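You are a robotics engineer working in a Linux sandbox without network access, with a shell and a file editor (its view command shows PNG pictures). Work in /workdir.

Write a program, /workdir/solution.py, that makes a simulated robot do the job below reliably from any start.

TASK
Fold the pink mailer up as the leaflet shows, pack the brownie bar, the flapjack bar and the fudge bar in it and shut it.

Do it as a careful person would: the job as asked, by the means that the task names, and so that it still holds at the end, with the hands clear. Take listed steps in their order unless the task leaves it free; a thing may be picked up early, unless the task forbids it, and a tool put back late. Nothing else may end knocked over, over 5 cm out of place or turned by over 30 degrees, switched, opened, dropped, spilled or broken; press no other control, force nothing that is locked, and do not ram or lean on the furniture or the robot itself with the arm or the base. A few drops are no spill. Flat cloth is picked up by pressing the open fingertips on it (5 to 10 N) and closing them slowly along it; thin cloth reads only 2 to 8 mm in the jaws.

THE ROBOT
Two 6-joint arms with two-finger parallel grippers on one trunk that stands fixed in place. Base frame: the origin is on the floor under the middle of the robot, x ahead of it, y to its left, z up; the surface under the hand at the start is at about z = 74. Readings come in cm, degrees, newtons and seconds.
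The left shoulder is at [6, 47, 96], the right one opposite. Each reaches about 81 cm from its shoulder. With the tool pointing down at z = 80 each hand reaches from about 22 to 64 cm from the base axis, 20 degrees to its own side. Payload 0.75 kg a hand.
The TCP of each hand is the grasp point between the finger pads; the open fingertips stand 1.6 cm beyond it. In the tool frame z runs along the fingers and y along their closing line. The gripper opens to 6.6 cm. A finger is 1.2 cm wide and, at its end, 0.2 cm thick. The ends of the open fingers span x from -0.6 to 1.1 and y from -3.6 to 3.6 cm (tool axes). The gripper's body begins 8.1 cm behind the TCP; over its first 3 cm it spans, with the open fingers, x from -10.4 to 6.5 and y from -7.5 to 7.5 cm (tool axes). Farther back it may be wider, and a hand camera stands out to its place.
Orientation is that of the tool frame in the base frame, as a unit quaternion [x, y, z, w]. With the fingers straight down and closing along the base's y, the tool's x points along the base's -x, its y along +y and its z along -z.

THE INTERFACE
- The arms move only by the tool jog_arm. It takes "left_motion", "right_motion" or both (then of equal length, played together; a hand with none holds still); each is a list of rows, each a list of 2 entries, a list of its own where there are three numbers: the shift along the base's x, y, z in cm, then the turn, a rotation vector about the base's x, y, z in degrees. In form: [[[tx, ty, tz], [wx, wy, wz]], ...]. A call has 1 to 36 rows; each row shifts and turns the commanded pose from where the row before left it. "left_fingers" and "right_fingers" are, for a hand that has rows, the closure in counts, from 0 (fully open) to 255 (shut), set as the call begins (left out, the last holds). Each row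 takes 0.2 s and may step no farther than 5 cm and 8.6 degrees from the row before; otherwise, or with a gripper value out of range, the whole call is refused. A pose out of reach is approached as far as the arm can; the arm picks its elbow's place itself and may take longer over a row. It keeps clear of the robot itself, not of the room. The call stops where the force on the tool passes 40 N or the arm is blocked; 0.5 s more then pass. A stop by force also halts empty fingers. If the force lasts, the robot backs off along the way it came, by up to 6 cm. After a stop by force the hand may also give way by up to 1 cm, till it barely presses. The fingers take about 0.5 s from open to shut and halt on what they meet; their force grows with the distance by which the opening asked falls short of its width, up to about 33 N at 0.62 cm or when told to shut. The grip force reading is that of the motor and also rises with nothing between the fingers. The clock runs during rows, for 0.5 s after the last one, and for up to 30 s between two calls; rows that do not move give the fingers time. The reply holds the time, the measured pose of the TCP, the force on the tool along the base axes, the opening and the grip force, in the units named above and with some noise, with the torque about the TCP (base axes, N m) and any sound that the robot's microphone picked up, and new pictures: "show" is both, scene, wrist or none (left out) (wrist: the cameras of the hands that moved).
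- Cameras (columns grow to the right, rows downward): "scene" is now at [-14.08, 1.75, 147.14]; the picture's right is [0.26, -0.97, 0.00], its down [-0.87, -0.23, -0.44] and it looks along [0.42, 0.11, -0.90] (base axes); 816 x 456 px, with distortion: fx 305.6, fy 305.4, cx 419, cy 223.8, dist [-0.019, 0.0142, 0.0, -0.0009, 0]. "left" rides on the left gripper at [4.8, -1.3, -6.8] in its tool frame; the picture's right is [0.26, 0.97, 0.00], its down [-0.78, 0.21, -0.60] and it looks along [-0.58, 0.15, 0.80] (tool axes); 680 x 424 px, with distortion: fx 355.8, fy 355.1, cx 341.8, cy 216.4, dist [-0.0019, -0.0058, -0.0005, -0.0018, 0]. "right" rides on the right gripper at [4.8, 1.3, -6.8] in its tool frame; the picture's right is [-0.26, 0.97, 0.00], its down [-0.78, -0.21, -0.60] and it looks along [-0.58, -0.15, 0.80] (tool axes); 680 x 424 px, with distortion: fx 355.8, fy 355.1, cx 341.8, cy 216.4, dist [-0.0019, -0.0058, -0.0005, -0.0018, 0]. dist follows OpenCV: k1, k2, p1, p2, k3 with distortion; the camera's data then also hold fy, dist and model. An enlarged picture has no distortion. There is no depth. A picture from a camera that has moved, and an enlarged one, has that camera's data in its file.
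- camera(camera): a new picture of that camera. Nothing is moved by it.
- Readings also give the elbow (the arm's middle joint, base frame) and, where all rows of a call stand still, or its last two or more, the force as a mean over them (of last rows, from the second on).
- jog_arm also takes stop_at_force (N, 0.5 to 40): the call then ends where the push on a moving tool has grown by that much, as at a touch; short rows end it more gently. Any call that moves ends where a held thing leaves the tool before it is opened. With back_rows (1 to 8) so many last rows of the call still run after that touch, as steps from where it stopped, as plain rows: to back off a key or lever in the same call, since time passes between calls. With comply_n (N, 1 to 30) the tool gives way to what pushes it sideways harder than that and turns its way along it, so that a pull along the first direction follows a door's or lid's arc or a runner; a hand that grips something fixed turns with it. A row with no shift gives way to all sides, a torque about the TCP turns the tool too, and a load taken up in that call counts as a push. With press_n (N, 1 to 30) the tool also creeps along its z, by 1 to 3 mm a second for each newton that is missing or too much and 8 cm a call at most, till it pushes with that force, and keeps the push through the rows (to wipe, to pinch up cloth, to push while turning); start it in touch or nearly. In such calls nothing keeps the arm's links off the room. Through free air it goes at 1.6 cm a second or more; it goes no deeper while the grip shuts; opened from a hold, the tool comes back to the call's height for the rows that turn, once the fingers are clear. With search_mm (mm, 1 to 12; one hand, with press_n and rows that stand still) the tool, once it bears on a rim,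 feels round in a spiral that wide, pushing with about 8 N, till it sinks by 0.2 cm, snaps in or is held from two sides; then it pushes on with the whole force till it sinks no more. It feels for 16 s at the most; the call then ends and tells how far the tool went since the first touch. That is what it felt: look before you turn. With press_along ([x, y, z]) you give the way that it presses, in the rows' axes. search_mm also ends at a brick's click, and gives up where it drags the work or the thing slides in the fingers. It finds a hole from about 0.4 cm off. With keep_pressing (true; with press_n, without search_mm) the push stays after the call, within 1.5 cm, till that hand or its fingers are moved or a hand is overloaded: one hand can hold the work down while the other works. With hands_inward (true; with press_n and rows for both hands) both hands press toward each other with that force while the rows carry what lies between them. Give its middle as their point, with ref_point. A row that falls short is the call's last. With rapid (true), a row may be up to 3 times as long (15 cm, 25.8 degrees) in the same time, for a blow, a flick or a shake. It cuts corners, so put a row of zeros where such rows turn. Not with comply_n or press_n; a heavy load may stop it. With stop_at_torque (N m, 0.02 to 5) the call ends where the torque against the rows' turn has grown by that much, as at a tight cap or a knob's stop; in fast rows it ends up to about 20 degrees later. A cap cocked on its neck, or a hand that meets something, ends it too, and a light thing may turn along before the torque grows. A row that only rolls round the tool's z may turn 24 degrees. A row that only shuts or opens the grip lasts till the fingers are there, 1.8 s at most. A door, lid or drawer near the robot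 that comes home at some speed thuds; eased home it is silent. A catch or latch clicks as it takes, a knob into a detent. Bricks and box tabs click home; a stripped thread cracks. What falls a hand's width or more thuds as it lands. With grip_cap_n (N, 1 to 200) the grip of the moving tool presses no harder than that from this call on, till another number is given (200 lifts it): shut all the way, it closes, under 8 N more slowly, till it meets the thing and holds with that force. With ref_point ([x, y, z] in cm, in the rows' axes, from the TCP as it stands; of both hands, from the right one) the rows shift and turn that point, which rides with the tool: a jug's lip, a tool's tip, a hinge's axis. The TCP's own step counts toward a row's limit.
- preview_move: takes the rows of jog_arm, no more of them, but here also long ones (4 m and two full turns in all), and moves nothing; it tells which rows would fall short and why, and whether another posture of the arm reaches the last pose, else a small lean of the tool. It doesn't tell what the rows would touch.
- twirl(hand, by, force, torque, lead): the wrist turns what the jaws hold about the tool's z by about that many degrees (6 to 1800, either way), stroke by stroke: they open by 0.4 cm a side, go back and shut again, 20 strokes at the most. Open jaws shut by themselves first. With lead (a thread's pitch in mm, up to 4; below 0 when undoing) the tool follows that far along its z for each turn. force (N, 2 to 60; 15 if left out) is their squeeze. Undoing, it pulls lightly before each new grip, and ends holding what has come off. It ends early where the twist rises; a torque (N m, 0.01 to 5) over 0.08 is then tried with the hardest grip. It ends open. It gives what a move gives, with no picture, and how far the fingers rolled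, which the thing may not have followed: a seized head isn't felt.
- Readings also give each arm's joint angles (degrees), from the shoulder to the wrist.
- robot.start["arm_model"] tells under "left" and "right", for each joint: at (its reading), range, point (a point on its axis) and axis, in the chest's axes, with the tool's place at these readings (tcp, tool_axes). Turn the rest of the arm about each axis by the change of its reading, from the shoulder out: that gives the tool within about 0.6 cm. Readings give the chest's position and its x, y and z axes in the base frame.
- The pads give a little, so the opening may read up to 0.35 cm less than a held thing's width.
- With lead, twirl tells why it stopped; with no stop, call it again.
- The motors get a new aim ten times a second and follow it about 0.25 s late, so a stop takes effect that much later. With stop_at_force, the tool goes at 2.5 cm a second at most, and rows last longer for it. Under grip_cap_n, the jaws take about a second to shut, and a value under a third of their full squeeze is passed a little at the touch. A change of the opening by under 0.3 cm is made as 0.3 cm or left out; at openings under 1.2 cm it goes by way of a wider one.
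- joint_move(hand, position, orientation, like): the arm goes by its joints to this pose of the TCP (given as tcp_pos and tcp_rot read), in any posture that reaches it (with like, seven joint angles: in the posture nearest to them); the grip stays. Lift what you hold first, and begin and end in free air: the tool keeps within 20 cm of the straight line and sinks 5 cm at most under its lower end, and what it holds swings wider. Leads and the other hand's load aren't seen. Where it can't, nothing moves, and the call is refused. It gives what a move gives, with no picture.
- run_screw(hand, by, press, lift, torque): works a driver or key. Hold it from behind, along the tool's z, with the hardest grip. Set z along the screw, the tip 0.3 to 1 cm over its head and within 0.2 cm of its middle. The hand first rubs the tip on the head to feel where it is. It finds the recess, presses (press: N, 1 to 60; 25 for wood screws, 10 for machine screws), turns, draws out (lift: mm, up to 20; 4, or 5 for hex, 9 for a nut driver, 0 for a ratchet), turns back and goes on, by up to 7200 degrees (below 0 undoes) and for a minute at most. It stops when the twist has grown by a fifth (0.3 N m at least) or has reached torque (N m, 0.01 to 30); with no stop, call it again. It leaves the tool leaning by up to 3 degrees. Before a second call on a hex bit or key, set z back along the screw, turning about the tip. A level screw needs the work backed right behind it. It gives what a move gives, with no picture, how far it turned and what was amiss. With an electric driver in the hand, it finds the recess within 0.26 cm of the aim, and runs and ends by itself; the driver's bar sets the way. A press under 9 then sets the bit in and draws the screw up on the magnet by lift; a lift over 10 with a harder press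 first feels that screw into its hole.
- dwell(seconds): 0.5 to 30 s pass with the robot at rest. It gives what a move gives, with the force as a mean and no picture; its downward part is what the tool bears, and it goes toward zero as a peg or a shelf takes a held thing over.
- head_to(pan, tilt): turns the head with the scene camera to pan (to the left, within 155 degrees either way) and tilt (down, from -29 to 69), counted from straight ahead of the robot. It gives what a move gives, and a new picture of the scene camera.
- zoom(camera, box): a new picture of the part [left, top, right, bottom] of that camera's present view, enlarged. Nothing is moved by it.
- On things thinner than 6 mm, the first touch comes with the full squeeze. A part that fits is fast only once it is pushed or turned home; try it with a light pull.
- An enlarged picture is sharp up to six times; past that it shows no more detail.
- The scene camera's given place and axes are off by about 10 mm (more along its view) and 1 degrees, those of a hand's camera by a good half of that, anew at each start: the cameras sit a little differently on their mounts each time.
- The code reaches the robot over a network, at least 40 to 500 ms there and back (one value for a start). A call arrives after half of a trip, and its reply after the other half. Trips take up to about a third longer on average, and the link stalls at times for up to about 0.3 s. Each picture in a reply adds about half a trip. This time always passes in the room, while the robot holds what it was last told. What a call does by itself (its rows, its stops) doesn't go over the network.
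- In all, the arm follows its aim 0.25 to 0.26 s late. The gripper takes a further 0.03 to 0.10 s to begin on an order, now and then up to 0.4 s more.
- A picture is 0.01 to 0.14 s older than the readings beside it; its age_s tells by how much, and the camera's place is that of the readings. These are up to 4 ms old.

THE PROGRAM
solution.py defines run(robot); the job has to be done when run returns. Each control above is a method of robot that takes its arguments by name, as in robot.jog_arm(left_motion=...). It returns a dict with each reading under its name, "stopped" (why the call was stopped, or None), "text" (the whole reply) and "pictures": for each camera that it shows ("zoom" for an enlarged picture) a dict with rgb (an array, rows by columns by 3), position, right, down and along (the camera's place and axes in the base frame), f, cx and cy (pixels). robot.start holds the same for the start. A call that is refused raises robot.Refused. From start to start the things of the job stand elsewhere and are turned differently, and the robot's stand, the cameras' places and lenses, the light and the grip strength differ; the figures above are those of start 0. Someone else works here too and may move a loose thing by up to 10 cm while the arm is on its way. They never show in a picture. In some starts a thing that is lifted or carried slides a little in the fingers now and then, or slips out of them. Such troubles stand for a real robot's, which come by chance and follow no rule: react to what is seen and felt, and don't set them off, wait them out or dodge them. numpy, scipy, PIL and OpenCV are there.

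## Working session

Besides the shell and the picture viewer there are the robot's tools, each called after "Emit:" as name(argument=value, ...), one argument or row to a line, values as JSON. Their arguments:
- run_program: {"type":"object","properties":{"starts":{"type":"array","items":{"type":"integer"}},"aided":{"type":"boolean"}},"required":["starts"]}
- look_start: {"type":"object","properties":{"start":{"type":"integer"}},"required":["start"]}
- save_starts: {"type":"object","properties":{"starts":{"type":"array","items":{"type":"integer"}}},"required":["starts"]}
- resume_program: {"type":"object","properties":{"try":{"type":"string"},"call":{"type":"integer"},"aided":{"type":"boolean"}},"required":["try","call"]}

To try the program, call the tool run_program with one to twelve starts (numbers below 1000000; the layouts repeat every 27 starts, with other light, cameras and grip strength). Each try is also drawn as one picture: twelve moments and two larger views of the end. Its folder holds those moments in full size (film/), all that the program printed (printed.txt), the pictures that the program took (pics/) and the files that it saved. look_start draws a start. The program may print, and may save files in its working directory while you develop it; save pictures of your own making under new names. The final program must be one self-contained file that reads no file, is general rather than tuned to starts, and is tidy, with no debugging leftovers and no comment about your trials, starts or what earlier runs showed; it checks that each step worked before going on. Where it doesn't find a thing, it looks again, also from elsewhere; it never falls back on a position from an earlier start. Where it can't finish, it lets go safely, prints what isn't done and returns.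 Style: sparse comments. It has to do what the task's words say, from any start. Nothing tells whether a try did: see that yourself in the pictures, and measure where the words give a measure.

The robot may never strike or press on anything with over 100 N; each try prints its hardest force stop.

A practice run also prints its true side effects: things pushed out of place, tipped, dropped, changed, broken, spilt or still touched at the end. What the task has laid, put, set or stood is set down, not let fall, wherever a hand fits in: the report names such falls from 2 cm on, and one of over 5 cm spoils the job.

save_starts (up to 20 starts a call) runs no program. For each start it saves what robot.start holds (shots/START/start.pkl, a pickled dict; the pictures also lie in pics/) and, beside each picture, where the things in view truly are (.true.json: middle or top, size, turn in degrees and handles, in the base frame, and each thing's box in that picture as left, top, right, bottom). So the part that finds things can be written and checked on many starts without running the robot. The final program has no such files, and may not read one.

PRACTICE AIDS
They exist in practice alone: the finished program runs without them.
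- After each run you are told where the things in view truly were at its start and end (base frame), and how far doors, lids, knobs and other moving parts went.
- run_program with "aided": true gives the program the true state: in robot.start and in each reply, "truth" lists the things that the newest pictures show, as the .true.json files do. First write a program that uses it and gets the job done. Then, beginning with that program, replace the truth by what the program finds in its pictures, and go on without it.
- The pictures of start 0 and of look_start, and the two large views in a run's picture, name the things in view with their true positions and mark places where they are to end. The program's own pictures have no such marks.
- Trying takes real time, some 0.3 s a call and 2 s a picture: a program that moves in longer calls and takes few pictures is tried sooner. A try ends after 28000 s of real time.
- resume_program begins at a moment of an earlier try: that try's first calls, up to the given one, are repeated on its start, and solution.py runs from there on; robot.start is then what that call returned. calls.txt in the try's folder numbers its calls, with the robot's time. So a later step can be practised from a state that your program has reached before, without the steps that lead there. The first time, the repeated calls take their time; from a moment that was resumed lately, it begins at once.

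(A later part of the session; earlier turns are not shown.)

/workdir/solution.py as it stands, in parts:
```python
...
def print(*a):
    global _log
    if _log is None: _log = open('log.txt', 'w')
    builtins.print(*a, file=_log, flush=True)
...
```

```bash
cd /workdir
sed -n '/^def run/,$p' runs/013_start7/solution.py; cat runs/013_start7/log.txt | head -30; python3 - <<'E'
import json,glob
for s in range(27):
    T={}
    for f in glob.glob(f'shots/{s}/pics/*.true.json'):
        J=json.load(open(f))
        if not isinstance(J,list): J=[v for v in J.values() if isinstance(v,list)][0]
        T.update({t['name']:t for t in J})
    m=T.get('pink mailer')
    print(s, m and m['centre'][:2], m and (m['yaw']+270)%360-180, [(k[:3],T[k]['centre']) for k in T if k.endswith(' bar')])
E
```

```text
def run(robot):
    g=Bench(robot); L,R=g.arms['left'],g.arms['right']
    DBG['truth'].update({t['name']:t for t in robot.start['truth']})
    M=g.mailer=true_mailer()
    g.find_mounts(robot.start['pictures'])
    for a in (L,R): g.jump(a,(vec(28,a.side*20,95),DOWN))
    DBG['scene']=Lens.of(g.call('head_to',pan=0,tilt=48)['pictures']['scene'])
    g.calibrate(); M=g.mailer; B=M.axes
    print(L.lag,R.lag)
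    P=lambda *p: g.mailer.to_base(p)
    H=B@rx(-30)@DOWN
    T=B@rx(-8)@DOWN
    r=g.move({L:[(P(0,5,8),H),(P(0,5,3),H)],R:[(P(0,-24.2,8),T),(P(0,-24.2,3),T)]},rest=1,free=True,show='wrist')
    g.look(r)
    g.move({L:[(P(0,5,1),H)],R:[(P(0,-24.2,1),T)]},rest=1,free=True,widths={L:0,R:0},step=1)
    checkpoint(g,'a')
    for z in (0.5,0.3,0.1,-0.1,-0.3,-0.5):
        g.move({L:[(P(0,5,z+0.15),H)],R:[(P(0,-24.2,z),T)]},step=.3)
    g.move({L:[(P(0,5,-.8),H)],R:[(P(0,-24.2,-.2),T)]},step=.3)
    for y in (-23.6,-23.0,-22.7,-22.4,-22.1):
        g.move({R:[(P(0,y,-.2),T)]},step=.3,show='wrist' if y>-22.8 else None)
    for a in (0,3,6,10,15,22,30):
        g.move({R:[(P(0,-16.47-5.6*cosd(a),6.13*sind(a)),T)]},step=.3,show='wrist')
#1 t2 join | l [-7.18 17.1  20.21] e[-6.04  8.36 -5.23] F[ 6. -7.  0.] w6.60/0
#2 t3 join | r [ -4.07 -22.91  20.19] e[-7.8   0.09 -3.31] F[ 7.  7. -0.] w6.60/0
#3 t4 head
      ## [[33.8, 2.4, 74.1] -4 t0] 
#4 t6 jog_ | l [-5.99 13.98 17.88] e[ 0.01 -0.02 -0.12] F[-2. -1.  1.] w6.60/0 | r [ -6.07 -14.03  18.01] e[-0.07 -0.03  0.01] F[-4. -6.  1.] w6.60/0
      ## [[33.8, 2.4, 74.1] -4 t0] 
#5 t9 jog_ | l [-7.93 12.04 10.06] e[0.07 0.04 0.06] F[ 1. -1.  3.] w6.60/0 | r [ -7.92 -12.03   9.98] e[ 0.08 -0.03 -0.02] F[1. 1. 4.] w6.60/0
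      ## [[33.8, 2.4, 74.1] -4 t0] 
#6 t11 jog_ | l [-0.09 17.06  7.95] e[-0.09  0.06 -0.05] F[-6.  4.  2.] w6.60/0 | r [ -0.01 -17.02   8.08] e[-0.01 -0.02  0.08] F[-6. -7.  1.] w6.60/0
      ## [[33.8, 2.4, 74.1] -4 t0] 
#7 t14 jog_ | l [ 2.04 13.89  9.12] e[ 0.04 -0.11  0.12] F[-0. -1.  4.] w6.60/0 | r [  1.88 -14.12   8.71] e[-0.12 -0.12 -0.29] F[-0.  1.  3.] w6.60/0
      ## [[33.8, 2.4, 74.1] -4 t0] 
#8 t17 jog_ | l [-2.93 20.01  9.01] e[0.07 0.01 0.01] F[ 5. -2. -5.] w6.60/0 | r [ -2.9  -20.     9.15] e[0.1  0.   0.15] F[ 1. -1. -7.] w6.60/0
      ## [[33.8, 2.4, 74.1] -4 t0] 
[-0.43 -0.76  0.82  2.04 -2.58 -4.02 -0.01 -0.16 -0.39 -0.06 -0.1   0.   -0.7  -0.65  0.5   0.8  -0.61 -1.19  0.01  0.17 -0.46  0.03  0.06  0.01  0.41 -0.18 -0.29] [149, 159, 78, 69, 35, 45, 113, 118, 123, 129]
[[ 0.06  0.    0.39]
 [ 0.07  0.16  0.57]
 [ 0.1   0.15  0.37]
 [-0.    0.    0.18]
 [-0.12  0.    0.11]
 [ 0.02 -0.    0.31]] [[-0.05  0.    0.3 ]
 [ 0.11  0.14  0.52]
 [-0.02  0.15  0.43]
 [-0.    0.    0.15]
 [ 0.27  0.    0.14]
 [-0.08 -0.    0.36]]
#9 t23 jog_ | l [0.02 5.   3.  ] e[ 0.02 -0.    0.  ] F[ 0. -0.  4.] w6.60/0 | r [  0.07 -24.06   2.93] e[ 0.07  0.14 -0.07] F[0. 2. 4.] w6.60/0
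      ## [[33.8, 2.4, 74.1] -4 t0] 
   look [-0.08  0.04 -0.02  0.19 -0.01 -0.   -0.01 -0.03 -0.   -0.01  0.01  0.09  0.04 -0.01 -0.05] [27, 12]
#10 t25 jog_ | l [-0.04  4.85  1.15] e[-0.04 -0.15  0.15] F[-7.  4.  4.] w0.00/22 | r [  0.05 -24.22   0.94] e[ 0.05 -0.02 -0.06] F[1. 2. 4.] w0.00/22
0 [25.7, 6.2] -17.0 [('bro', [39.5, 37.4, 74.9]), ('fla', [33.6, -37.9, 74.8]), ('fud', [40.1, -24.9, 74.8])]
1 [34.3, -11.7] -22.0 [('bro', [39.5, 32.1, 74.9]), ('fla', [47.2, -37.2, 75.0]), ('fud', [58.1, -20.1, 75.0])]
2 [29.2, -6.9] 22.0 [('bro', [45.2, 19.4, 74.9]), ('fla', [35.4, -36.8, 74.8]), ('fud', [52.0, -30.3, 74.8])]
3 [36.8, 16.3] 34.0 [('bro', [31.9, 46.1, 74.9]), ('fla', [50.1, -15.9, 74.8]), ('fud', [43.4, -27.1, 74.8])]
4 [25.2, 0.2] -5.0 [('bro', [33.1, 34.6, 74.9]), ('fla', [35.8, -26.6, 74.8]), ('fud', [47.6, -18.9, 75.0])]
5 [31.8, -8.1] -25.0 [('bro', [26.3, 37.7, 74.9]), ('fla', [29.7, -34.9, 74.8]), ('fud', [46.3, -32.6, 74.8])]
6 [31.2, -0.8] 4.0 [('bro', [56.0, 23.0, 74.9]), ('fla', [53.2, -33.4, 74.8]), ('fud', [59.8, -19.0, 74.8])]
7 [33.8, 2.4] -4.0 [('bro', [50.7, 26.0, 74.9]), ('fla', [54.9, -37.2, 74.8]), ('fud', [46.4, -27.8, 74.8])]
8 [29.8, 2.3] 11.0 [('bro', [38.6, 27.3, 74.9]), ('fla', [41.4, -35.1, 74.8]), ('fud', [54.3, -29.8, 74.8])]
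9 [31.4, 3.8] 15.0 [('bro', [32.2, 31.6, 74.9]), ('fla', [35.5, -30.1, 74.8]), ('fud', [57.6, -27.2, 74.8])]
10 [26.4, -2.3] -37.0 [('bro', [39.7, 29.3, 74.9]), ('fla', [40.9, -33.9, 74.8]), ('fud', [52.1, -22.7, 75.0])]
11 [36.3, -4.7] -21.0 [('bro', [36.4, 24.6, 74.9]), ('fla', [29.1, -39.4, 74.8]), ('fud', [48.6, -40.4, 74.8])]
12 [27.5, 1.3] -3.0 [('bro', [35.1, 45.7, 74.9]), ('fla', [27.0, -39.9, 74.8]), ('fud', [33.5, -23.6, 74.8])]
13 [28.7, -1.1] 20.0 [('bro', [37.5, 31.0, 74.9]), ('fla', [36.9, -34.5, 74.8]), ('fud', [48.4, -26.7, 74.8])]
14 [28.9, 7.9] 25.0 [('bro', [42.4, 36.8, 74.9]), ('fla', [62.9, -17.4, 74.8]), ('fud', [45.5, -16.8, 74.8])]
15 [32.6, 3.0] 39.0 [('bro', [51.0, 45.6, 74.9]), ('fla', [28.1, -21.7, 74.8]), ('fud', [53.0, -24.1, 74.8])]
16 [32.0, 8.6] -22.0 [('bro', [44.8, 34.6, 74.9]), ('fla', [46.6, -20.8, 74.8]), ('fud', [57.2, -24.1, 74.8])]
17 [27.2, -13.8] -23.0 [('bro', [42.0, 21.6, 74.9]), ('fla', [54.1, -42.4, 74.8]), ('fud', [60.4, -26.1, 74.8])]
18 [31.1, -3.2] 32.0 [('bro', [34.8, 39.9, 74.9]), ('fla', [23.6, -31.4, 74.8]), ('fud', [40.8, -41.4, 74.8])]
19 [30.0, 3.8] 7.0 [('bro', [39.4, 37.9, 74.9]), ('fla', [40.5, -20.6, 75.0]), ('fud', [53.7, -21.9, 74.8])]
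20 [30.0, -2.4] -28.0 [('bro', [31.0, 36.0, 74.9]), ('fla', [59.7, -36.7, 74.8]), ('fud', [45.4, -31.5, 74.8])]
21 [32.4, 3.3] 29.0 [('bro', [44.3, 33.4, 74.9]), ('fla', [26.4, -38.1, 74.8]), ('fud', [50.9, -30.5, 74.8])]
22 [34.3, -6.2] -23.0 [('bro', [41.7, 41.4, 74.9]), ('fla', [48.6, -22.2, 75.0]), ('fud', [54.8, -33.7, 74.8])]
23 [28.8, 3.7] 19.0 [('bro', [48.0, 34.9, 74.9]), ('fla', [36.5, -31.2, 74.8]), ('fud', [59.4, -33.4, 74.8])]
24 [31.9, 10.7] 1.0 [('bro', [52.4, 31.0, 74.9]), ('fla', [30.3, -30.9, 74.8]), ('fud', [53.6, -15.0, 74.8])]
25 [27.3, -6.3] -10.0 [('bro', [37.2, 28.0, 74.9]), ('fla', [34.8, -40.2, 74.8]), ('fud', [51.7, -24.6, 74.8])]
26 [31.5, -3.0] 3.0 [('bro', [32.6, 32.6, 74.9]), ('fla', [30.5, -34.2, 74.8]), ('fud', [51.3, -31.8, 74.8])]
```

```bash
cd /workdir; ls; wc -l dev/*.py
```

```text
dev
pics
runs
shots
solution.py
start0
   67 dev/debug.py
   23 dev/kin.py
   67 dev/lib0.py
  215 dev/p1_geom.py
  175 dev/p2_vision.py
  168 dev/p3_motion.py
   59 dev/p4_survey.py
   92 dev/p5_fold.py
   15 dev/sheet.py
  709 dev/sol.py
 1590 total
```

```bash
cd /workdir/dev; cat build.sh; cat p1_geom.py; cat p2_vision.py
```

```text
#!/bin/bash
cd /workdir; cat dev/p[0-9]_*.py > dev/sol.py
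if [ -n "$1" ]; then cat dev/sol.py dev/debug.py "$@" > solution.py; else cp dev/sol.py solution.py; fi
"""Folds the pink mailer as its leaflet shows, packs the three bars and shuts it.

Lengths are in cm and angles in degrees. The mailer's own frame has its origin under the middle
of its floor, X toward the lid, Y to the left and Z up.
"""
import itertools

import cv2
import numpy as np
from scipy.ndimage import map_coordinates, uniform_filter1d
from scipy.optimize import least_squares
from scipy.spatial.transform import Rotation

SIDE = {'left': 1, 'right': -1}
TABLE = 74.0
CARD = 0.15
OPEN = 6.6
TIP = np.array([0.25, 0.0, 1.6])
DOWN = np.diag([-1.0, 1.0, -1.0])


class Trouble(Exception):
    """A step that could not be brought to its end."""


# ---------------------------------------------------------------- geometry

def vec(*v):
    return np.array(v, float)


def unit(v):
    return np.asarray(v, float) / np.linalg.norm(v)


def sind(a):
    return np.sin(np.radians(a))


def cosd(a):
    return np.cos(np.radians(a))


def rx(a):
    c, s = cosd(a), sind(a)
    return np.array([[1, 0, 0], [0, c, -s], [0, s, c]])


def ry(a):
    c, s = cosd(a), sind(a)
    return np.array([[c, 0, s], [0, 1, 0], [-s, 0, c]])


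def rz(a):
    c, s = cosd(a), sind(a)
    return np.array([[c, -s, 0], [s, c, 0], [0, 0, 1]])


def turn(w):
    return cv2.Rodrigues(np.radians(np.asarray(w, float)))[0]


def turn_of(R):
    return Rotation.from_matrix(R).as_rotvec(degrees=True)


def wrap(a, period=360):
    return (a + period / 2) % period - period / 2


def tool_axes(z, y):
    """The tool's axes with the fingers along z and closing as nearly as may be along y."""
    z = unit(z)
    y = unit(np.asarray(y, float) - z * np.dot(y, z))
    return np.c_[np.cross(y, z), y, z]


# ---------------------------------------------------------------- the arms' kinematics

UPPER, UPPER_BEND, FORE, HAND = 30.585, 11.23, 30.0, 19.97
FLANGE = ry(-90) @ DOWN
JOINT_RANGE = np.array([[-175, 175], [-104, 70], [2, 178], [-175, 175], [-105, 126], [-175, 175]], float)


def forward(hand, q):
    """TCP position and axes, and a point on each joint's axis with that axis."""
    s = SIDE[hand]
    shoulder = vec(6, 47 * s, 96)
    R = rz(-s * q[0])
    axes = [vec(0, 0, -s), R[:, 1], R[:, 1]]
    elbow = shoulder + UPPER * (R @ ry(q[1] + UPPER_BEND))[:, 2]
    R = R @ ry(q[1] + q[2] - 90)
    wrist = elbow + FORE * R[:, 0]
    axes.append(-s * R[:, 0])
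    R = R @ rx(-s * q[3]) @ ry(q[4])
    axes += [R[:, 1], -s * R[:, 0]]
    points = np.array([shoulder, shoulder, elbow, elbow, wrist, wrist])
    return wrist + HAND * R[:, 0], R @ rx(-s * q[5]) @ FLANGE, points, np.array(axes)


def inverse(hand, p, R, near):
    """Joint angles for a TCP pose, in the posture nearest to the angles given."""
    s = SIDE[hand]
    w = p - HAND * R[:, 2] - vec(6, 47 * s, 96)
    d = np.linalg.norm(w)
    rise = np.degrees(np.arcsin(w[2] / d))
    a = np.degrees(np.arccos(np.clip((UPPER ** 2 + d * d - FORE ** 2) / (2 * UPPER * d), -1, 1)))
    b = np.degrees(np.arccos(np.clip((FORE ** 2 + d * d - UPPER ** 2) / (2 * FORE * d), -1, 1)))
    q0, q1 = -s * np.degrees(np.arctan2(w[1], w[0])), 90 - rise - a - UPPER_BEND
    q2 = b - rise + 90 - q1
    M = (rz(-s * q0) @ ry(q1 + q2 - 90)).T @ R @ FLANGE.T
    pitch = np.degrees(np.arccos(np.clip(M[0, 0], -1, 1)))
    roll1 = -s * np.degrees(np.arctan2(M[1, 0], -M[2, 0]))
    roll2 = -s * np.degrees(np.arctan2(M[0, 1], M[0, 2]))
    wrists = [vec(near[3] + wrap(roll1 + k - near[3]), p, near[5] + wrap(roll2 + k - near[5]))
              for k, p in ((0, pitch), (180, -pitch))]
    return np.r_[q0, q1, q2, min(wrists, key=lambda c: np.abs(c - near[3:]).sum())]


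def weight_torque(hand, q):
    """Roughly what the arm's own weight puts on each joint, in N m."""
    p, R, points, axes = forward(hand, q)
    parts = ((1, 0.8, (points[0] + points[2]) / 2), (2, 0.85, 0.35 * points[2] + 0.65 * points[4]), (5, 0.6, p - 10 * R[:, 2]))
    return sum((np.arange(6) <= last) * (np.cross(at - points, vec(0, 0, -0.0981 * mass)) * axes).sum(1)
               for last, mass, at in parts)


# ---------------------------------------------------------------- the mailer

def mirrored(half):
    return half + [(x, -y) for x, y in reversed(half)]


def make_panels():
    """name: (parent, a point on the crease, the crease's axis, outline in the flat blank)."""
    panels = {
        'floor': (None, None, None, mirrored([(-6.1, 9.58), (6.1, 9.58)])),
        'front': ('floor', (-6.1, 0), (0, 1), mirrored([(-11.4, 0.3), (-12.4, 1.1), (-12.4, 9.35), (-6.1, 9.35)])),
        'back': ('floor', (6.1, 0), (0, -1), mirrored([(6.1, 9.35), (12.49, 9.35)])),
        'lid': ('back', (12.49, 0), (0, -1), mirrored([(12.49, 8.75), (24.42, 8.75)])),
        'tuck': ('lid', (24.42, 0), (0, -1),
                 mirrored([(24.42, 8.36), (28.2, 8.36), (29.1, 8.17), (29.75, 7.7), (30.2, 7.0), (30.37, 6.1)])),
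    }
    ear = [(6.25, 9.35), (6.25, 14.6), (6.6, 14.95), (10.65, 14.95), (12.0, 12.45), (12.27, 9.35)]
    for hand, s in SIDE.items():
        for name, parent, y, outline in (
                ('outer', 'floor', 9.58, [(-6.12, 9.58), (-6.12, 15.97), (6.12, 15.97), (6.12, 9.58)]),
                ('top', hand + ' outer', 15.97, [(-5.82, 15.97), (-5.8, 16.47), (5.8, 16.47), (5.82, 15.97)]),
                ('inner', hand + ' top', 16.47, [(-5.8, 16.47), (-5.52, 22.6), (5.52, 22.6), (5.8, 16.47)]),
                ('back ear', 'back', 9.35, ear),
                ('front ear', 'front', 9.35, [(-x, y) for x, y in reversed(ear)]),
                ('wing', 'lid', 8.75, [(12.56, 8.75), (12.96, 10.18), (13.84, 11.43), (14.85, 12.46),
                                       (17.72, 14.35), (22.0, 14.35), (23.87, 8.75)])):
            panels[f'{hand} {name}'] = (parent, (0, s * y), (s, 0), [(x, s * y) for x, y in outline[::s]])
    return panels


PANELS = make_panels()


def rim_samples(outline, spacing=0.7):
    """Points along a panel's outline and the outward direction at each."""
    corners = np.c_[outline, np.zeros(len(outline))]
    points, outward = [], []
    for a, b in zip(corners, np.roll(corners, -1, 0)):
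        n = int(np.linalg.norm(b - a) / spacing)
        points += [a + (b - a) * (k + 0.5) / n for k in range(n)]
        outward += [np.cross(vec(0, 0, 1), unit(b - a))] * n
    return np.array(points), np.array(outward)


RIMS = {name: rim_samples(panel[3]) for name, panel in PANELS.items()}


class Mailer:
    """Where the mailer lies and how far each crease is folded."""

    def __init__(self, x, y, yaw, folds=None):
        self.x, self.y, self.yaw = x, y, yaw
        self.folds = dict.fromkeys(list(PANELS)[1:], 0.0) | (folds or {})

    def changed(self, shift=(0, 0, 0), folds=None):
        return Mailer(self.x + shift[0], self.y + shift[1], self.yaw + shift[2], self.folds | (folds or {}))

    @property
    def axes(self):
        return rz(self.yaw)

    def to_base(self, p):
        return vec(self.x, self.y, TABLE) + np.asarray(p, float) @ self.axes.T

    def from_base(self, p):
        return (np.asarray(p, float) - vec(self.x, self.y, TABLE)) @ self.axes

    def frames(self):
        """For each panel the turn and shift that take it from the flat blank to the base frame."""
        frames = {'floor': (self.axes, vec(self.x, self.y, TABLE + CARD / 2))}
        for name, (parent, pivot, axis, _) in PANELS.items():
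            if parent:
                R, t = frames[parent]
                fold, pivot = turn(vec(*axis, 0) * self.folds[name]), vec(*pivot, 0)
                frames[name] = (R @ fold, t + R @ (pivot - fold @ pivot))
        return frames

    def outlines(self):
        return {name: np.array(PANELS[name][3]) @ R[:, :2].T + t for name, (R, t) in self.frames().items()}

    def rim(self, eye):
        """The rims of the faces that are turned toward the eye, with their outward directions."""
        points, outward = [], []
        for name, (R, t) in self.frames().items():
            p = RIMS[name][0] @ R.T + t
            points.append(p + R[:, 2] * CARD / 2 * np.sign(R[:, 2] @ (eye - p[0])))
            outward.append(RIMS[name][1] @ R.T)
        return np.concatenate(points), np.concatenate(outward)


# ---------------------------------------------------------------- pictures

class Lens:
    """A camera's place (its axes are right, down and along) and its projection."""

    def __init__(self, position, axes, focal, centre, dist):
        self.position, self.axes, self.focal, self.centre, self.dist = position, axes, focal, centre, dist

    @staticmethod
    def of(pic):
        axes = Rotation.from_matrix(np.c_[pic['right'], pic['down'], pic['along']]).as_matrix()
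        dist = pic.get('dist')
        return Lens(vec(*pic['position']), axes, vec(pic['f'], pic.get('fy') or pic['f']),
                    vec(pic['cx'], pic['cy']), np.zeros(5) if dist is None else vec(*dist))

    def placed(self, position, axes):
        return Lens(position, axes, self.focal, self.centre, self.dist)

    def nudged(self, x):
        return self.placed(self.position + x[:3], turn(x[3:6]) @ self.axes)

    def depth(self, points):
        return (points - self.position) @ self.axes[:, 2]

    def project(self, points):
        p = (np.atleast_2d(points) - self.position) @ self.axes
        x, y = np.clip(p[:, :2] / np.maximum(p[:, 2:], 0.5), -50, 50).T
        k1, k2, p1, p2, k3 = self.dist
        r2 = np.minimum(x * x + y * y, 3.0)
        gain = 1 + r2 * (k1 + r2 * (k2 + r2 * k3))
        bent = np.c_[x * gain + 2 * p1 * x * y + p2 * (r2 + 2 * x * x), y * gain + p1 * (r2 + 2 * y * y) + 2 * p2 * x * y]
        return bent * self.focal + self.centre

    def on_level(self, pixels, z):
        """Where the rays through these pixels meet the height z."""
        K = np.array([[self.focal[0], 0, self.centre[0]], [0, self.focal[1], self.centre[1]], [0, 0, 1]])
        xy = cv2.undistortPoints(np.asarray(pixels, float).reshape(-1, 1, 2), K, self.dist).reshape(-1, 2)
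        rays = np.c_[xy, np.ones(len(xy))] @ self.axes.T
        return self.position + rays * ((z - self.position[2]) / np.minimum(rays[:, 2:], -1e-3))


def ramp(v, low, high):
    return np.clip((v - low) / (high - low), 0, 1)


class Picture:
    """A picture with maps of what looks like pink card, like wood and like the black robot."""

    def __init__(self, pic):
        self.rgb = np.asarray(pic['rgb'])
        self.lens = Lens.of(pic)
        self.size = vec(*self.rgb.shape[1::-1])
        smooth = cv2.GaussianBlur(self.rgb.astype(np.float32), (0, 0), 0.9)
        log = np.log(smooth + 8)
        self.red, self.blue = log[..., 0] - log[..., 1], log[..., 2] - log[..., 1]
        self.bright = smooth.max(2)
        self.pink = ramp(self.blue, -0.3, -0.14) * ramp(self.red, 0.08, 0.15) * ramp(self.bright, 55, 85)
        self.wood = ramp(-self.blue, 0.16, 0.26) * ramp(self.bright, 45, 70)

    def inside(self, pixels, margin=3):
        return ((pixels > margin) & (pixels < self.size - 1 - margin)).all(-1)


def sample(image, pixels):
    return map_coordinates(image, [pixels[..., 1], pixels[..., 0]], order=1, mode='nearest')


def fill(shape, lens, polygons):
    mask = np.zeros(shape, np.uint8)
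    for polygon in polygons:
        if lens.depth(polygon).min() > 1:
            cv2.fillPoly(mask, [np.round(lens.project(polygon) * 8).astype(np.int32)], 255, shift=3)
    return mask


def find_rim(picture, lens, mailer, reach):
    """Finds the mailer's silhouette within reach pixels of where it is expected.

    Returns the indices of the rim points that were found, their pixels and the normals there.
    """
    points, outward = mailer.rim(lens.position)
    along = np.roll(points, -1, 0) - points
    along = np.where(np.abs((outward * np.roll(outward, -1, 0)).sum(1, keepdims=True)) > 0.9999,
                     along, points - np.roll(points, 1, 0))
    pixels = lens.project(points)
    tangent = lens.project(points + 0.05 * along) - pixels
    normal = np.c_[-tangent[:, 1], tangent[:, 0]] / (np.linalg.norm(tangent, axis=1, keepdims=True) + 1e-9)
    normal *= np.sign((normal * (lens.project(points + 0.05 * outward) - pixels)).sum(1, keepdims=True))
    mask = fill(picture.pink.shape, lens, mailer.outlines().values())
    clear = (0.3 * lens.focal[0] / np.maximum(lens.depth(points), 1)).clip(3, 12)[:, None]
    free = (sample(mask, pixels + normal * clear) == 0) & (sample(mask, pixels + normal * 2 * clear) == 0)
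    index = np.flatnonzero(free & picture.inside(pixels) & (lens.depth(points) > 3))
    if not len(index):
        return index, np.zeros((0, 2)), np.zeros((0, 2))
    steps = np.arange(-reach - 10, reach + 10.1, 0.5)
    line = pixels[index, None] + steps[:, None] * normal[index, None]
    pink = uniform_filter1d(sample(picture.pink, line), 5, axis=1)
    wood = uniform_filter1d(sample(picture.wood, line) * picture.inside(line, 1), 7, axis=1)
    score = (np.roll(pink, 4, 1) - np.roll(pink, -4, 1)) * np.roll(pink, 8, 1) * np.maximum(
        np.roll(wood, -8, 1), np.roll(wood, -14, 1))
    score *= (np.abs(steps) <= reach)
    best = (score * (1 - 0.4 * np.abs(steps) / reach)).argmax(1)
    rows = np.arange(len(index))
    window = np.clip(best[:, None] + np.arange(-5, 6), 0, len(steps) - 1)
    weight = score[rows[:, None], window].clip(0) ** 2 + 1e-9
    offset = (weight * steps[window]).sum(1) / weight.sum(1)
    good = score[rows, best] > 0.45
    index = index[good]
    return index, pixels[index] + offset[good, None] * normal[index], normal[index]


def fit_rims(pictures, model, x, prior, reaches=(30, 16, 8, 4)):
    """Fits x so that the mailer's silhouette matches in all pictures.

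    model(x) gives a (lens, mailer) for each picture and prior(x) further residuals. Returns x
    and for each picture the count of rim points that agree.
    """
    def misses(x, found):
        return [((lens.project(mailer.rim(lens.position)[0][index]) - pixels) * normal).sum(1)
                for (lens, mailer), (index, pixels, normal) in zip(model(x), found)]

    for reach in reaches:
        found = [find_rim(picture, lens, mailer, reach) for picture, (lens, mailer) in zip(pictures, model(x))]
        scale = max(reach / 4, 1.0)

        def residuals(x):
            miss = np.concatenate(misses(x, found)) / scale
            return np.r_[np.sign(miss) * np.sqrt(np.log1p(miss * miss)), prior(x)]

        x = least_squares(residuals, x, max_nfev=12, xtol=1e-4, ftol=1e-4).x
    return x, [int((np.abs(miss) < 2).sum()) for miss in misses(x, found)]


def finger_outline():
    """Points on the silhouette of the open fingers as a hand's camera sees it, with tangents."""
    points, tangents = [], []
    for s in (1, -1):
        corners = np.array([(1.47, 1.63, -1.9), (0.75, 0.16, 1.6), (0.75, 0, 1.6), (-0.25, 0, 1.6), (-1.46, 0.32, -1.9)])
        corners[:, 1] = s * (corners[:, 1] + OPEN / 2)
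        for a, b, n in zip(corners, corners[1:], (10, 2, 8, 10)):
            points += [a + (b - a) * (k + 0.5) / n for k in range(n)]
            tangents += [s * (b - a)] * n
    return np.array(points), np.array(tangents)


def fit_mount(picture, lens):
    """Corrects a hand camera's place in its tool frame by where the open fingers show."""
    points, tangents = finger_outline()

    def expected(lens):
        pixels = lens.project(points)
        t = lens.project(points + 0.01 * tangents) - pixels
        return pixels, np.c_[-t[:, 1], t[:, 0]] / np.linalg.norm(t, axis=1, keepdims=True)

    blurred = cv2.GaussianBlur(np.log(picture.bright + 25), (0, 0), 3)
    normal = expected(lens)[1]
    shifts = np.array(list(itertools.product(np.arange(-1.8, 1.9, 0.2), repeat=3)))
    pixels = lens.project((points - shifts[:, None]).reshape(-1, 3)).reshape(len(shifts), -1, 2)
    contrast = (sample(blurred, pixels + 7 * normal) - sample(blurred, pixels - 7 * normal)).mean(1)
    x = np.r_[shifts[contrast.argmax()], 0, 0, 0]
    for reach in (16, 10, 6, 4):
        pixels, normal = expected(lens.nudged(x))
        steps = np.arange(-reach, reach + 0.1, 0.25)
        slope = np.gradient(sample(picture.bright, pixels[:, None] + steps[:, None] * normal[:, None]), axis=1)
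        slope = uniform_filter1d(slope, 5, axis=1)
        edge, seen = pixels + steps[slope.argmax(1), None] * normal, slope.max(1) > 1.2

        def residuals(x):
            return np.r_[((lens.nudged(x).project(points) - edge) * normal).sum(1)[seen] / 0.5, x[:3] / 0.5, x[3:] / 0.4]

        result = least_squares(residuals, x, loss='soft_l1', f_scale=2)
        x = result.x
    return lens.nudged(x), int((np.abs(result.fun[:-6]) < 3).sum())
```

```bash
cd /workdir/dev; cat p3_motion.py; cat p4_survey.py
```

```text
# ---------------------------------------------------------------- moving

ARM_SPREAD = vec(1.5, 1.5, 2.0, 4.0, 3.0, 4.0, 0.3, 0.3, 0.3, 0.4, 0.4, 0.4)
GIVE = vec(0.7, 0.2, 0.19, 0.7, 0.38, 2.0)
REACH = 59.8


class Pose:
    """A place and axes for the fingertips, and the force with which they are to push there."""

    def __init__(self, at, axes, push=(0, 0, 0)):
        self.at, self.axes, self.push = np.asarray(at, float), axes, np.asarray(push, float)

    def toward(self, other, share):
        return Pose(self.at + share * (other.at - self.at), turn(share * turn_of(other.axes @ self.axes.T)) @ self.axes,
                    self.push + share * (other.push - self.push))

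    def shifted(self, by, push=(0, 0, 0)):
        return Pose(self.at + by, self.axes, push)

    def rows_to(self, other, step):
        return int(np.ceil(max(np.linalg.norm(other.at - self.at) / step, np.linalg.norm(other.push - self.push) / 4,
                               np.linalg.norm(turn_of(other.axes @ self.axes.T)) / min(3 * step + 1, 6.5), 0.1)))


class Arm:
    """One arm. Its poses are those of the point between the ends of the fingers, as they truly lie.

    errors holds the joints' offsets, a shift of the shoulder and a turn of the camera on its mount.
    """

    def __init__(self, hand, start):
        self.hand, self.side = hand, SIDE[hand]
        self.errors = np.zeros(12)
        self.lag = np.c_[np.zeros(6), vec(0, 0.15, 0.15, 0, 0, 0), vec(0.35, 0.55, 0.35, 0.15, 0.15, 0.2)]
        self.lag_spread = np.array([np.diag([0.2, 0.04, 0.15]) ** 2] * 6)
        self.travel = 0.0
        self.mount = None
        self.read(start)
        self.settle()

    def read(self, reply):
        if self.hand + '_tcp_pos' in reply:
            self.tcp = vec(*reply[self.hand + '_tcp_pos']), Rotation.from_quat(reply[self.hand + '_tcp_rot']).as_matrix()
            self.joints = inverse(self.hand, *self.tcp, np.delete(reply[self.hand + '_joint angles'], 2))
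            self.width = reply[self.hand + '_grip_width']
            self.squeeze = reply[self.hand + '_grip_force']
            self.force = vec(*reply[self.hand + '_contact_force'])

    def settle(self):
        """Takes the measured pose as the commanded one."""
        self.aim, self.wanted, self.drag, self.push = self.tcp, self.joints, np.zeros(6), np.zeros(3)

    def pose_at(self, joints, errors=None):
        errors = self.errors if errors is None else errors
        p, R = forward(self.hand, joints + errors[:6])[:2]
        return p + R @ TIP + errors[6:9], R

    def stretch(self, pose):
        """How far from the shoulder the wrist has to be."""
        return np.linalg.norm(pose.at - self.errors[6:9] - pose.axes @ (TIP + vec(0, 0, HAND)) - vec(6, 47 * self.side, 96))

    def joints_for(self, pose, near):
        if self.stretch(pose) > REACH:
            raise Trouble(f'the {self.hand} hand does not reach {pose.at.round(1)}')
        p = pose.at - self.errors[6:9] - pose.axes @ TIP
        return inverse(self.hand, p, pose.axes, near + self.errors[:6]) - self.errors[:6]

    def lens_at(self, joints, errors=None):
        errors = self.errors if errors is None else errors
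        p, R = self.pose_at(joints, errors)
        R = R @ turn(errors[9:])
        return self.mount.placed(p + R @ (self.mount.position - TIP), R @ self.mount.axes)

    @property
    def pose(self):
        return Pose(*self.pose_at(self.joints))

    @property
    def goal(self):
        return Pose(*self.pose_at(self.wanted), self.push)

    def lag_causes(self, joints):
        """What a joint trails its command by: something of its own, the weight on it and friction."""
        return np.c_[np.ones(6), weight_torque(self.hand, joints), -self.drag]

    def learn_lag(self):
        """Improves the estimate of the lag from where a move through free air has ended."""
        causes = self.lag_causes(self.wanted)
        miss = self.joints - inverse(self.hand, *self.aim, self.wanted) - (causes * self.lag).sum(1)
        self.lag_spread[:, 0, 0] += min(0.0006 * self.travel, 0.02)
        self.travel = 0.0
        for j, cause in enumerate(causes):
            noise = (0.08 if j < 3 else 0.15) + 0.5 * (abs(self.drag[j]) < 1)
            gain = self.lag_spread[j] @ cause / (cause @ self.lag_spread[j] @ cause + noise ** 2)
            self.lag[j] += gain * np.clip(miss[j], -1, 1)
            self.lag_spread[j] -= np.outer(gain, cause @ self.lag_spread[j])

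    def row(self, pose):
        """The row that leads on to this pose, with a lead in each joint that makes up for its lag."""
        joints = self.joints_for(pose, self.wanted)
        self.drag = np.clip(self.drag + (joints - self.wanted) / 0.12, -1, 1)
        self.travel += np.abs(joints - self.wanted).max()
        points, axes = forward(self.hand, joints)[2:]
        torque = (np.cross(pose.at - points, pose.push / 100) * axes).sum(1)
        aim = forward(self.hand, joints - (self.lag_causes(joints) * self.lag).sum(1) + GIVE * torque)[:2]
        row = [(aim[0] - self.aim[0]).tolist(), turn_of(aim[1] @ self.aim[1].T).tolist()]
        self.aim, self.wanted, self.push = aim, joints, pose.push
        return row


def closure(width):
    return int(round(np.clip(255 * (1 - width / OPEN), 0, 255)))


class Rig:
    """The robot with both arms."""

    def __init__(self, robot):
        self.robot = robot
        self.arms = {hand: Arm(hand, robot.start) for hand in SIDE}

    def call(self, name, **arguments):
        reply = getattr(self.robot, name)(**arguments)
        for arm in self.arms.values():
            arm.read(reply)
        return reply

    def jump(self, arm, pose):
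        """Goes by the joints, after which the commanded pose is known exactly."""
        joints = arm.joints_for(pose, arm.wanted)
        p, R = forward(arm.hand, joints)[:2]
        self.call('joint_move', hand=arm.hand, position=p.tolist(), orientation=Rotation.from_matrix(R).as_quat().tolist(),
                  like=np.insert(joints, 2, 0).tolist())
        arm.aim, arm.wanted, arm.drag, arm.push = (p, R), joints, np.zeros(6), np.zeros(3)

    def move(self, paths, step=3.0, widths=None, rest=0, free=False, **options):
        """Leads each arm through its list of poses; the lists are of one length and played together."""
        poses = {arm: [] for arm in paths}
        last = {arm: arm.goal for arm in paths}
        for leg in zip(*paths.values()):
            leg = dict(zip(paths, leg))
            n = max(last[arm].rows_to(leg[arm], step) for arm in paths)
            for arm in paths:
                poses[arm] += [last[arm].toward(leg[arm], (k + 1) / n) for k in range(n)]
            last = leg
        for arm in paths:
            poses[arm] += [last[arm]] * rest
        count = len(next(iter(poses.values())))
        show = options.pop('show', None)
        for first in range(0, count, 36):
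            arguments = dict(options)
            if show and first + 36 >= count:
                arguments['show'] = show
            for arm in paths:
                arguments[arm.hand + '_motion'] = [arm.row(pose) for pose in poses[arm][first:first + 36]]
                if widths and arm in widths and not first:
                    arguments[arm.hand + '_fingers'] = closure(widths[arm])
            reply = self.call('jog_arm', **arguments)
            if reply['stopped'] or any('out of reach' in key for key in reply):
                for arm in paths:
                    arm.settle()
                return reply
        for arm in paths if free else ():
            arm.learn_lag()
        return reply


# ---------------------------------------------------------------- finding things

VIEWS = ((-6, 14, 18, 10, 0, 25), (-8, 12, 10, 20, 8, 0), (0, 17, 8, 5, 0, -30), (2, 14, 9, 35, -5, 30), (-3, 20, 9, 10, 5, 70))
LENS_SPREAD = vec(0.04, 0.04, 0.05, 0.2, 0.2, 0.2)


class Bench(Rig):
    """The robot and what it knows of the table."""

    mailer = None

    def find_mounts(self, pictures):
        for arm in self.arms.values():
            picture, (p, R) = Picture(pictures[arm.hand]), arm.tcp
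            arm.mount = fit_mount(picture, picture.lens.placed((picture.lens.position - p) @ R, R.T @ picture.lens.axes))[0]

    def calibrate(self):
        """Finds the arms' errors and the blank's exact place from the hands' pictures of it."""
        arms, views = list(self.arms.values()), []
        for X, Y, Z, lean, pitch, roll in VIEWS:
            reply = self.move({arm: [Pose(self.mailer.to_base((X, arm.side * Y, Z)),
                                          rx(-arm.side * lean) @ ry(pitch) @ rz(-arm.side * roll) @ DOWN)] for arm in arms},
                              rest=1, free=True, show='wrist')
            views += [(k, arm.joints, Picture(reply['pictures'][arm.hand])) for k, arm in enumerate(arms)]

        def model(x):
            mailer = self.mailer.changed(x[24:])
            return [(arms[k].lens_at(joints, x[12 * k:12 * k + 12]), mailer) for k, joints, _ in views]

        x, counts = fit_rims([view[2] for view in views], model, np.zeros(27),
                             lambda x: x / np.r_[ARM_SPREAD, ARM_SPREAD, 2, 2, 3], (50, 35, 24, 16, 8))
        self.mailer = self.mailer.changed(x[24:])
        for k, arm in enumerate(arms):
            arm.errors = x[12 * k:12 * k + 12]
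        print(x, counts)

    def look(self, reply, moved=0.3, folds=()):
        """Corrects the mailer's place and the folds named by the hands' pictures."""
        arms = [arm for arm in self.arms.values() if arm.hand in reply['pictures']]
        pictures = [Picture(reply['pictures'][arm.hand]) for arm in arms]
        lenses = [arm.lens_at(arm.joints) for arm in arms]
        n = 6 * len(arms)

        def mailer(x):
            return self.mailer.changed(x[n:n + 3], {name: self.mailer.folds[name] + a for name, a in zip(folds, x[n + 3:])})

        def model(x):
            return [(lens.nudged(x[6 * k:6 * k + 6]), mailer(x)) for k, lens in enumerate(lenses)]

        spread = np.r_[np.tile(LENS_SPREAD, len(arms)), moved, moved, 3 * moved, [15] * len(folds)]
        reaches = (40, 24, 12, 6, 3) if moved > 0.5 or folds else (24, 12, 6, 3)
        x, counts = fit_rims(pictures, model, np.zeros(len(spread)), lambda x: x / spread, reaches)
        for arm, picture, (lens, m) in zip(arms, pictures, model(x)):
            draw(picture, lens, m, 'fit_' + arm.hand)
        self.mailer = mailer(x)
        print('   look', x[n:], counts, {k: round(self.mailer.folds[k], 1) for k in folds}, vec(self.mailer.x, self.mailer.y, self.mailer.yaw))
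        return counts
```

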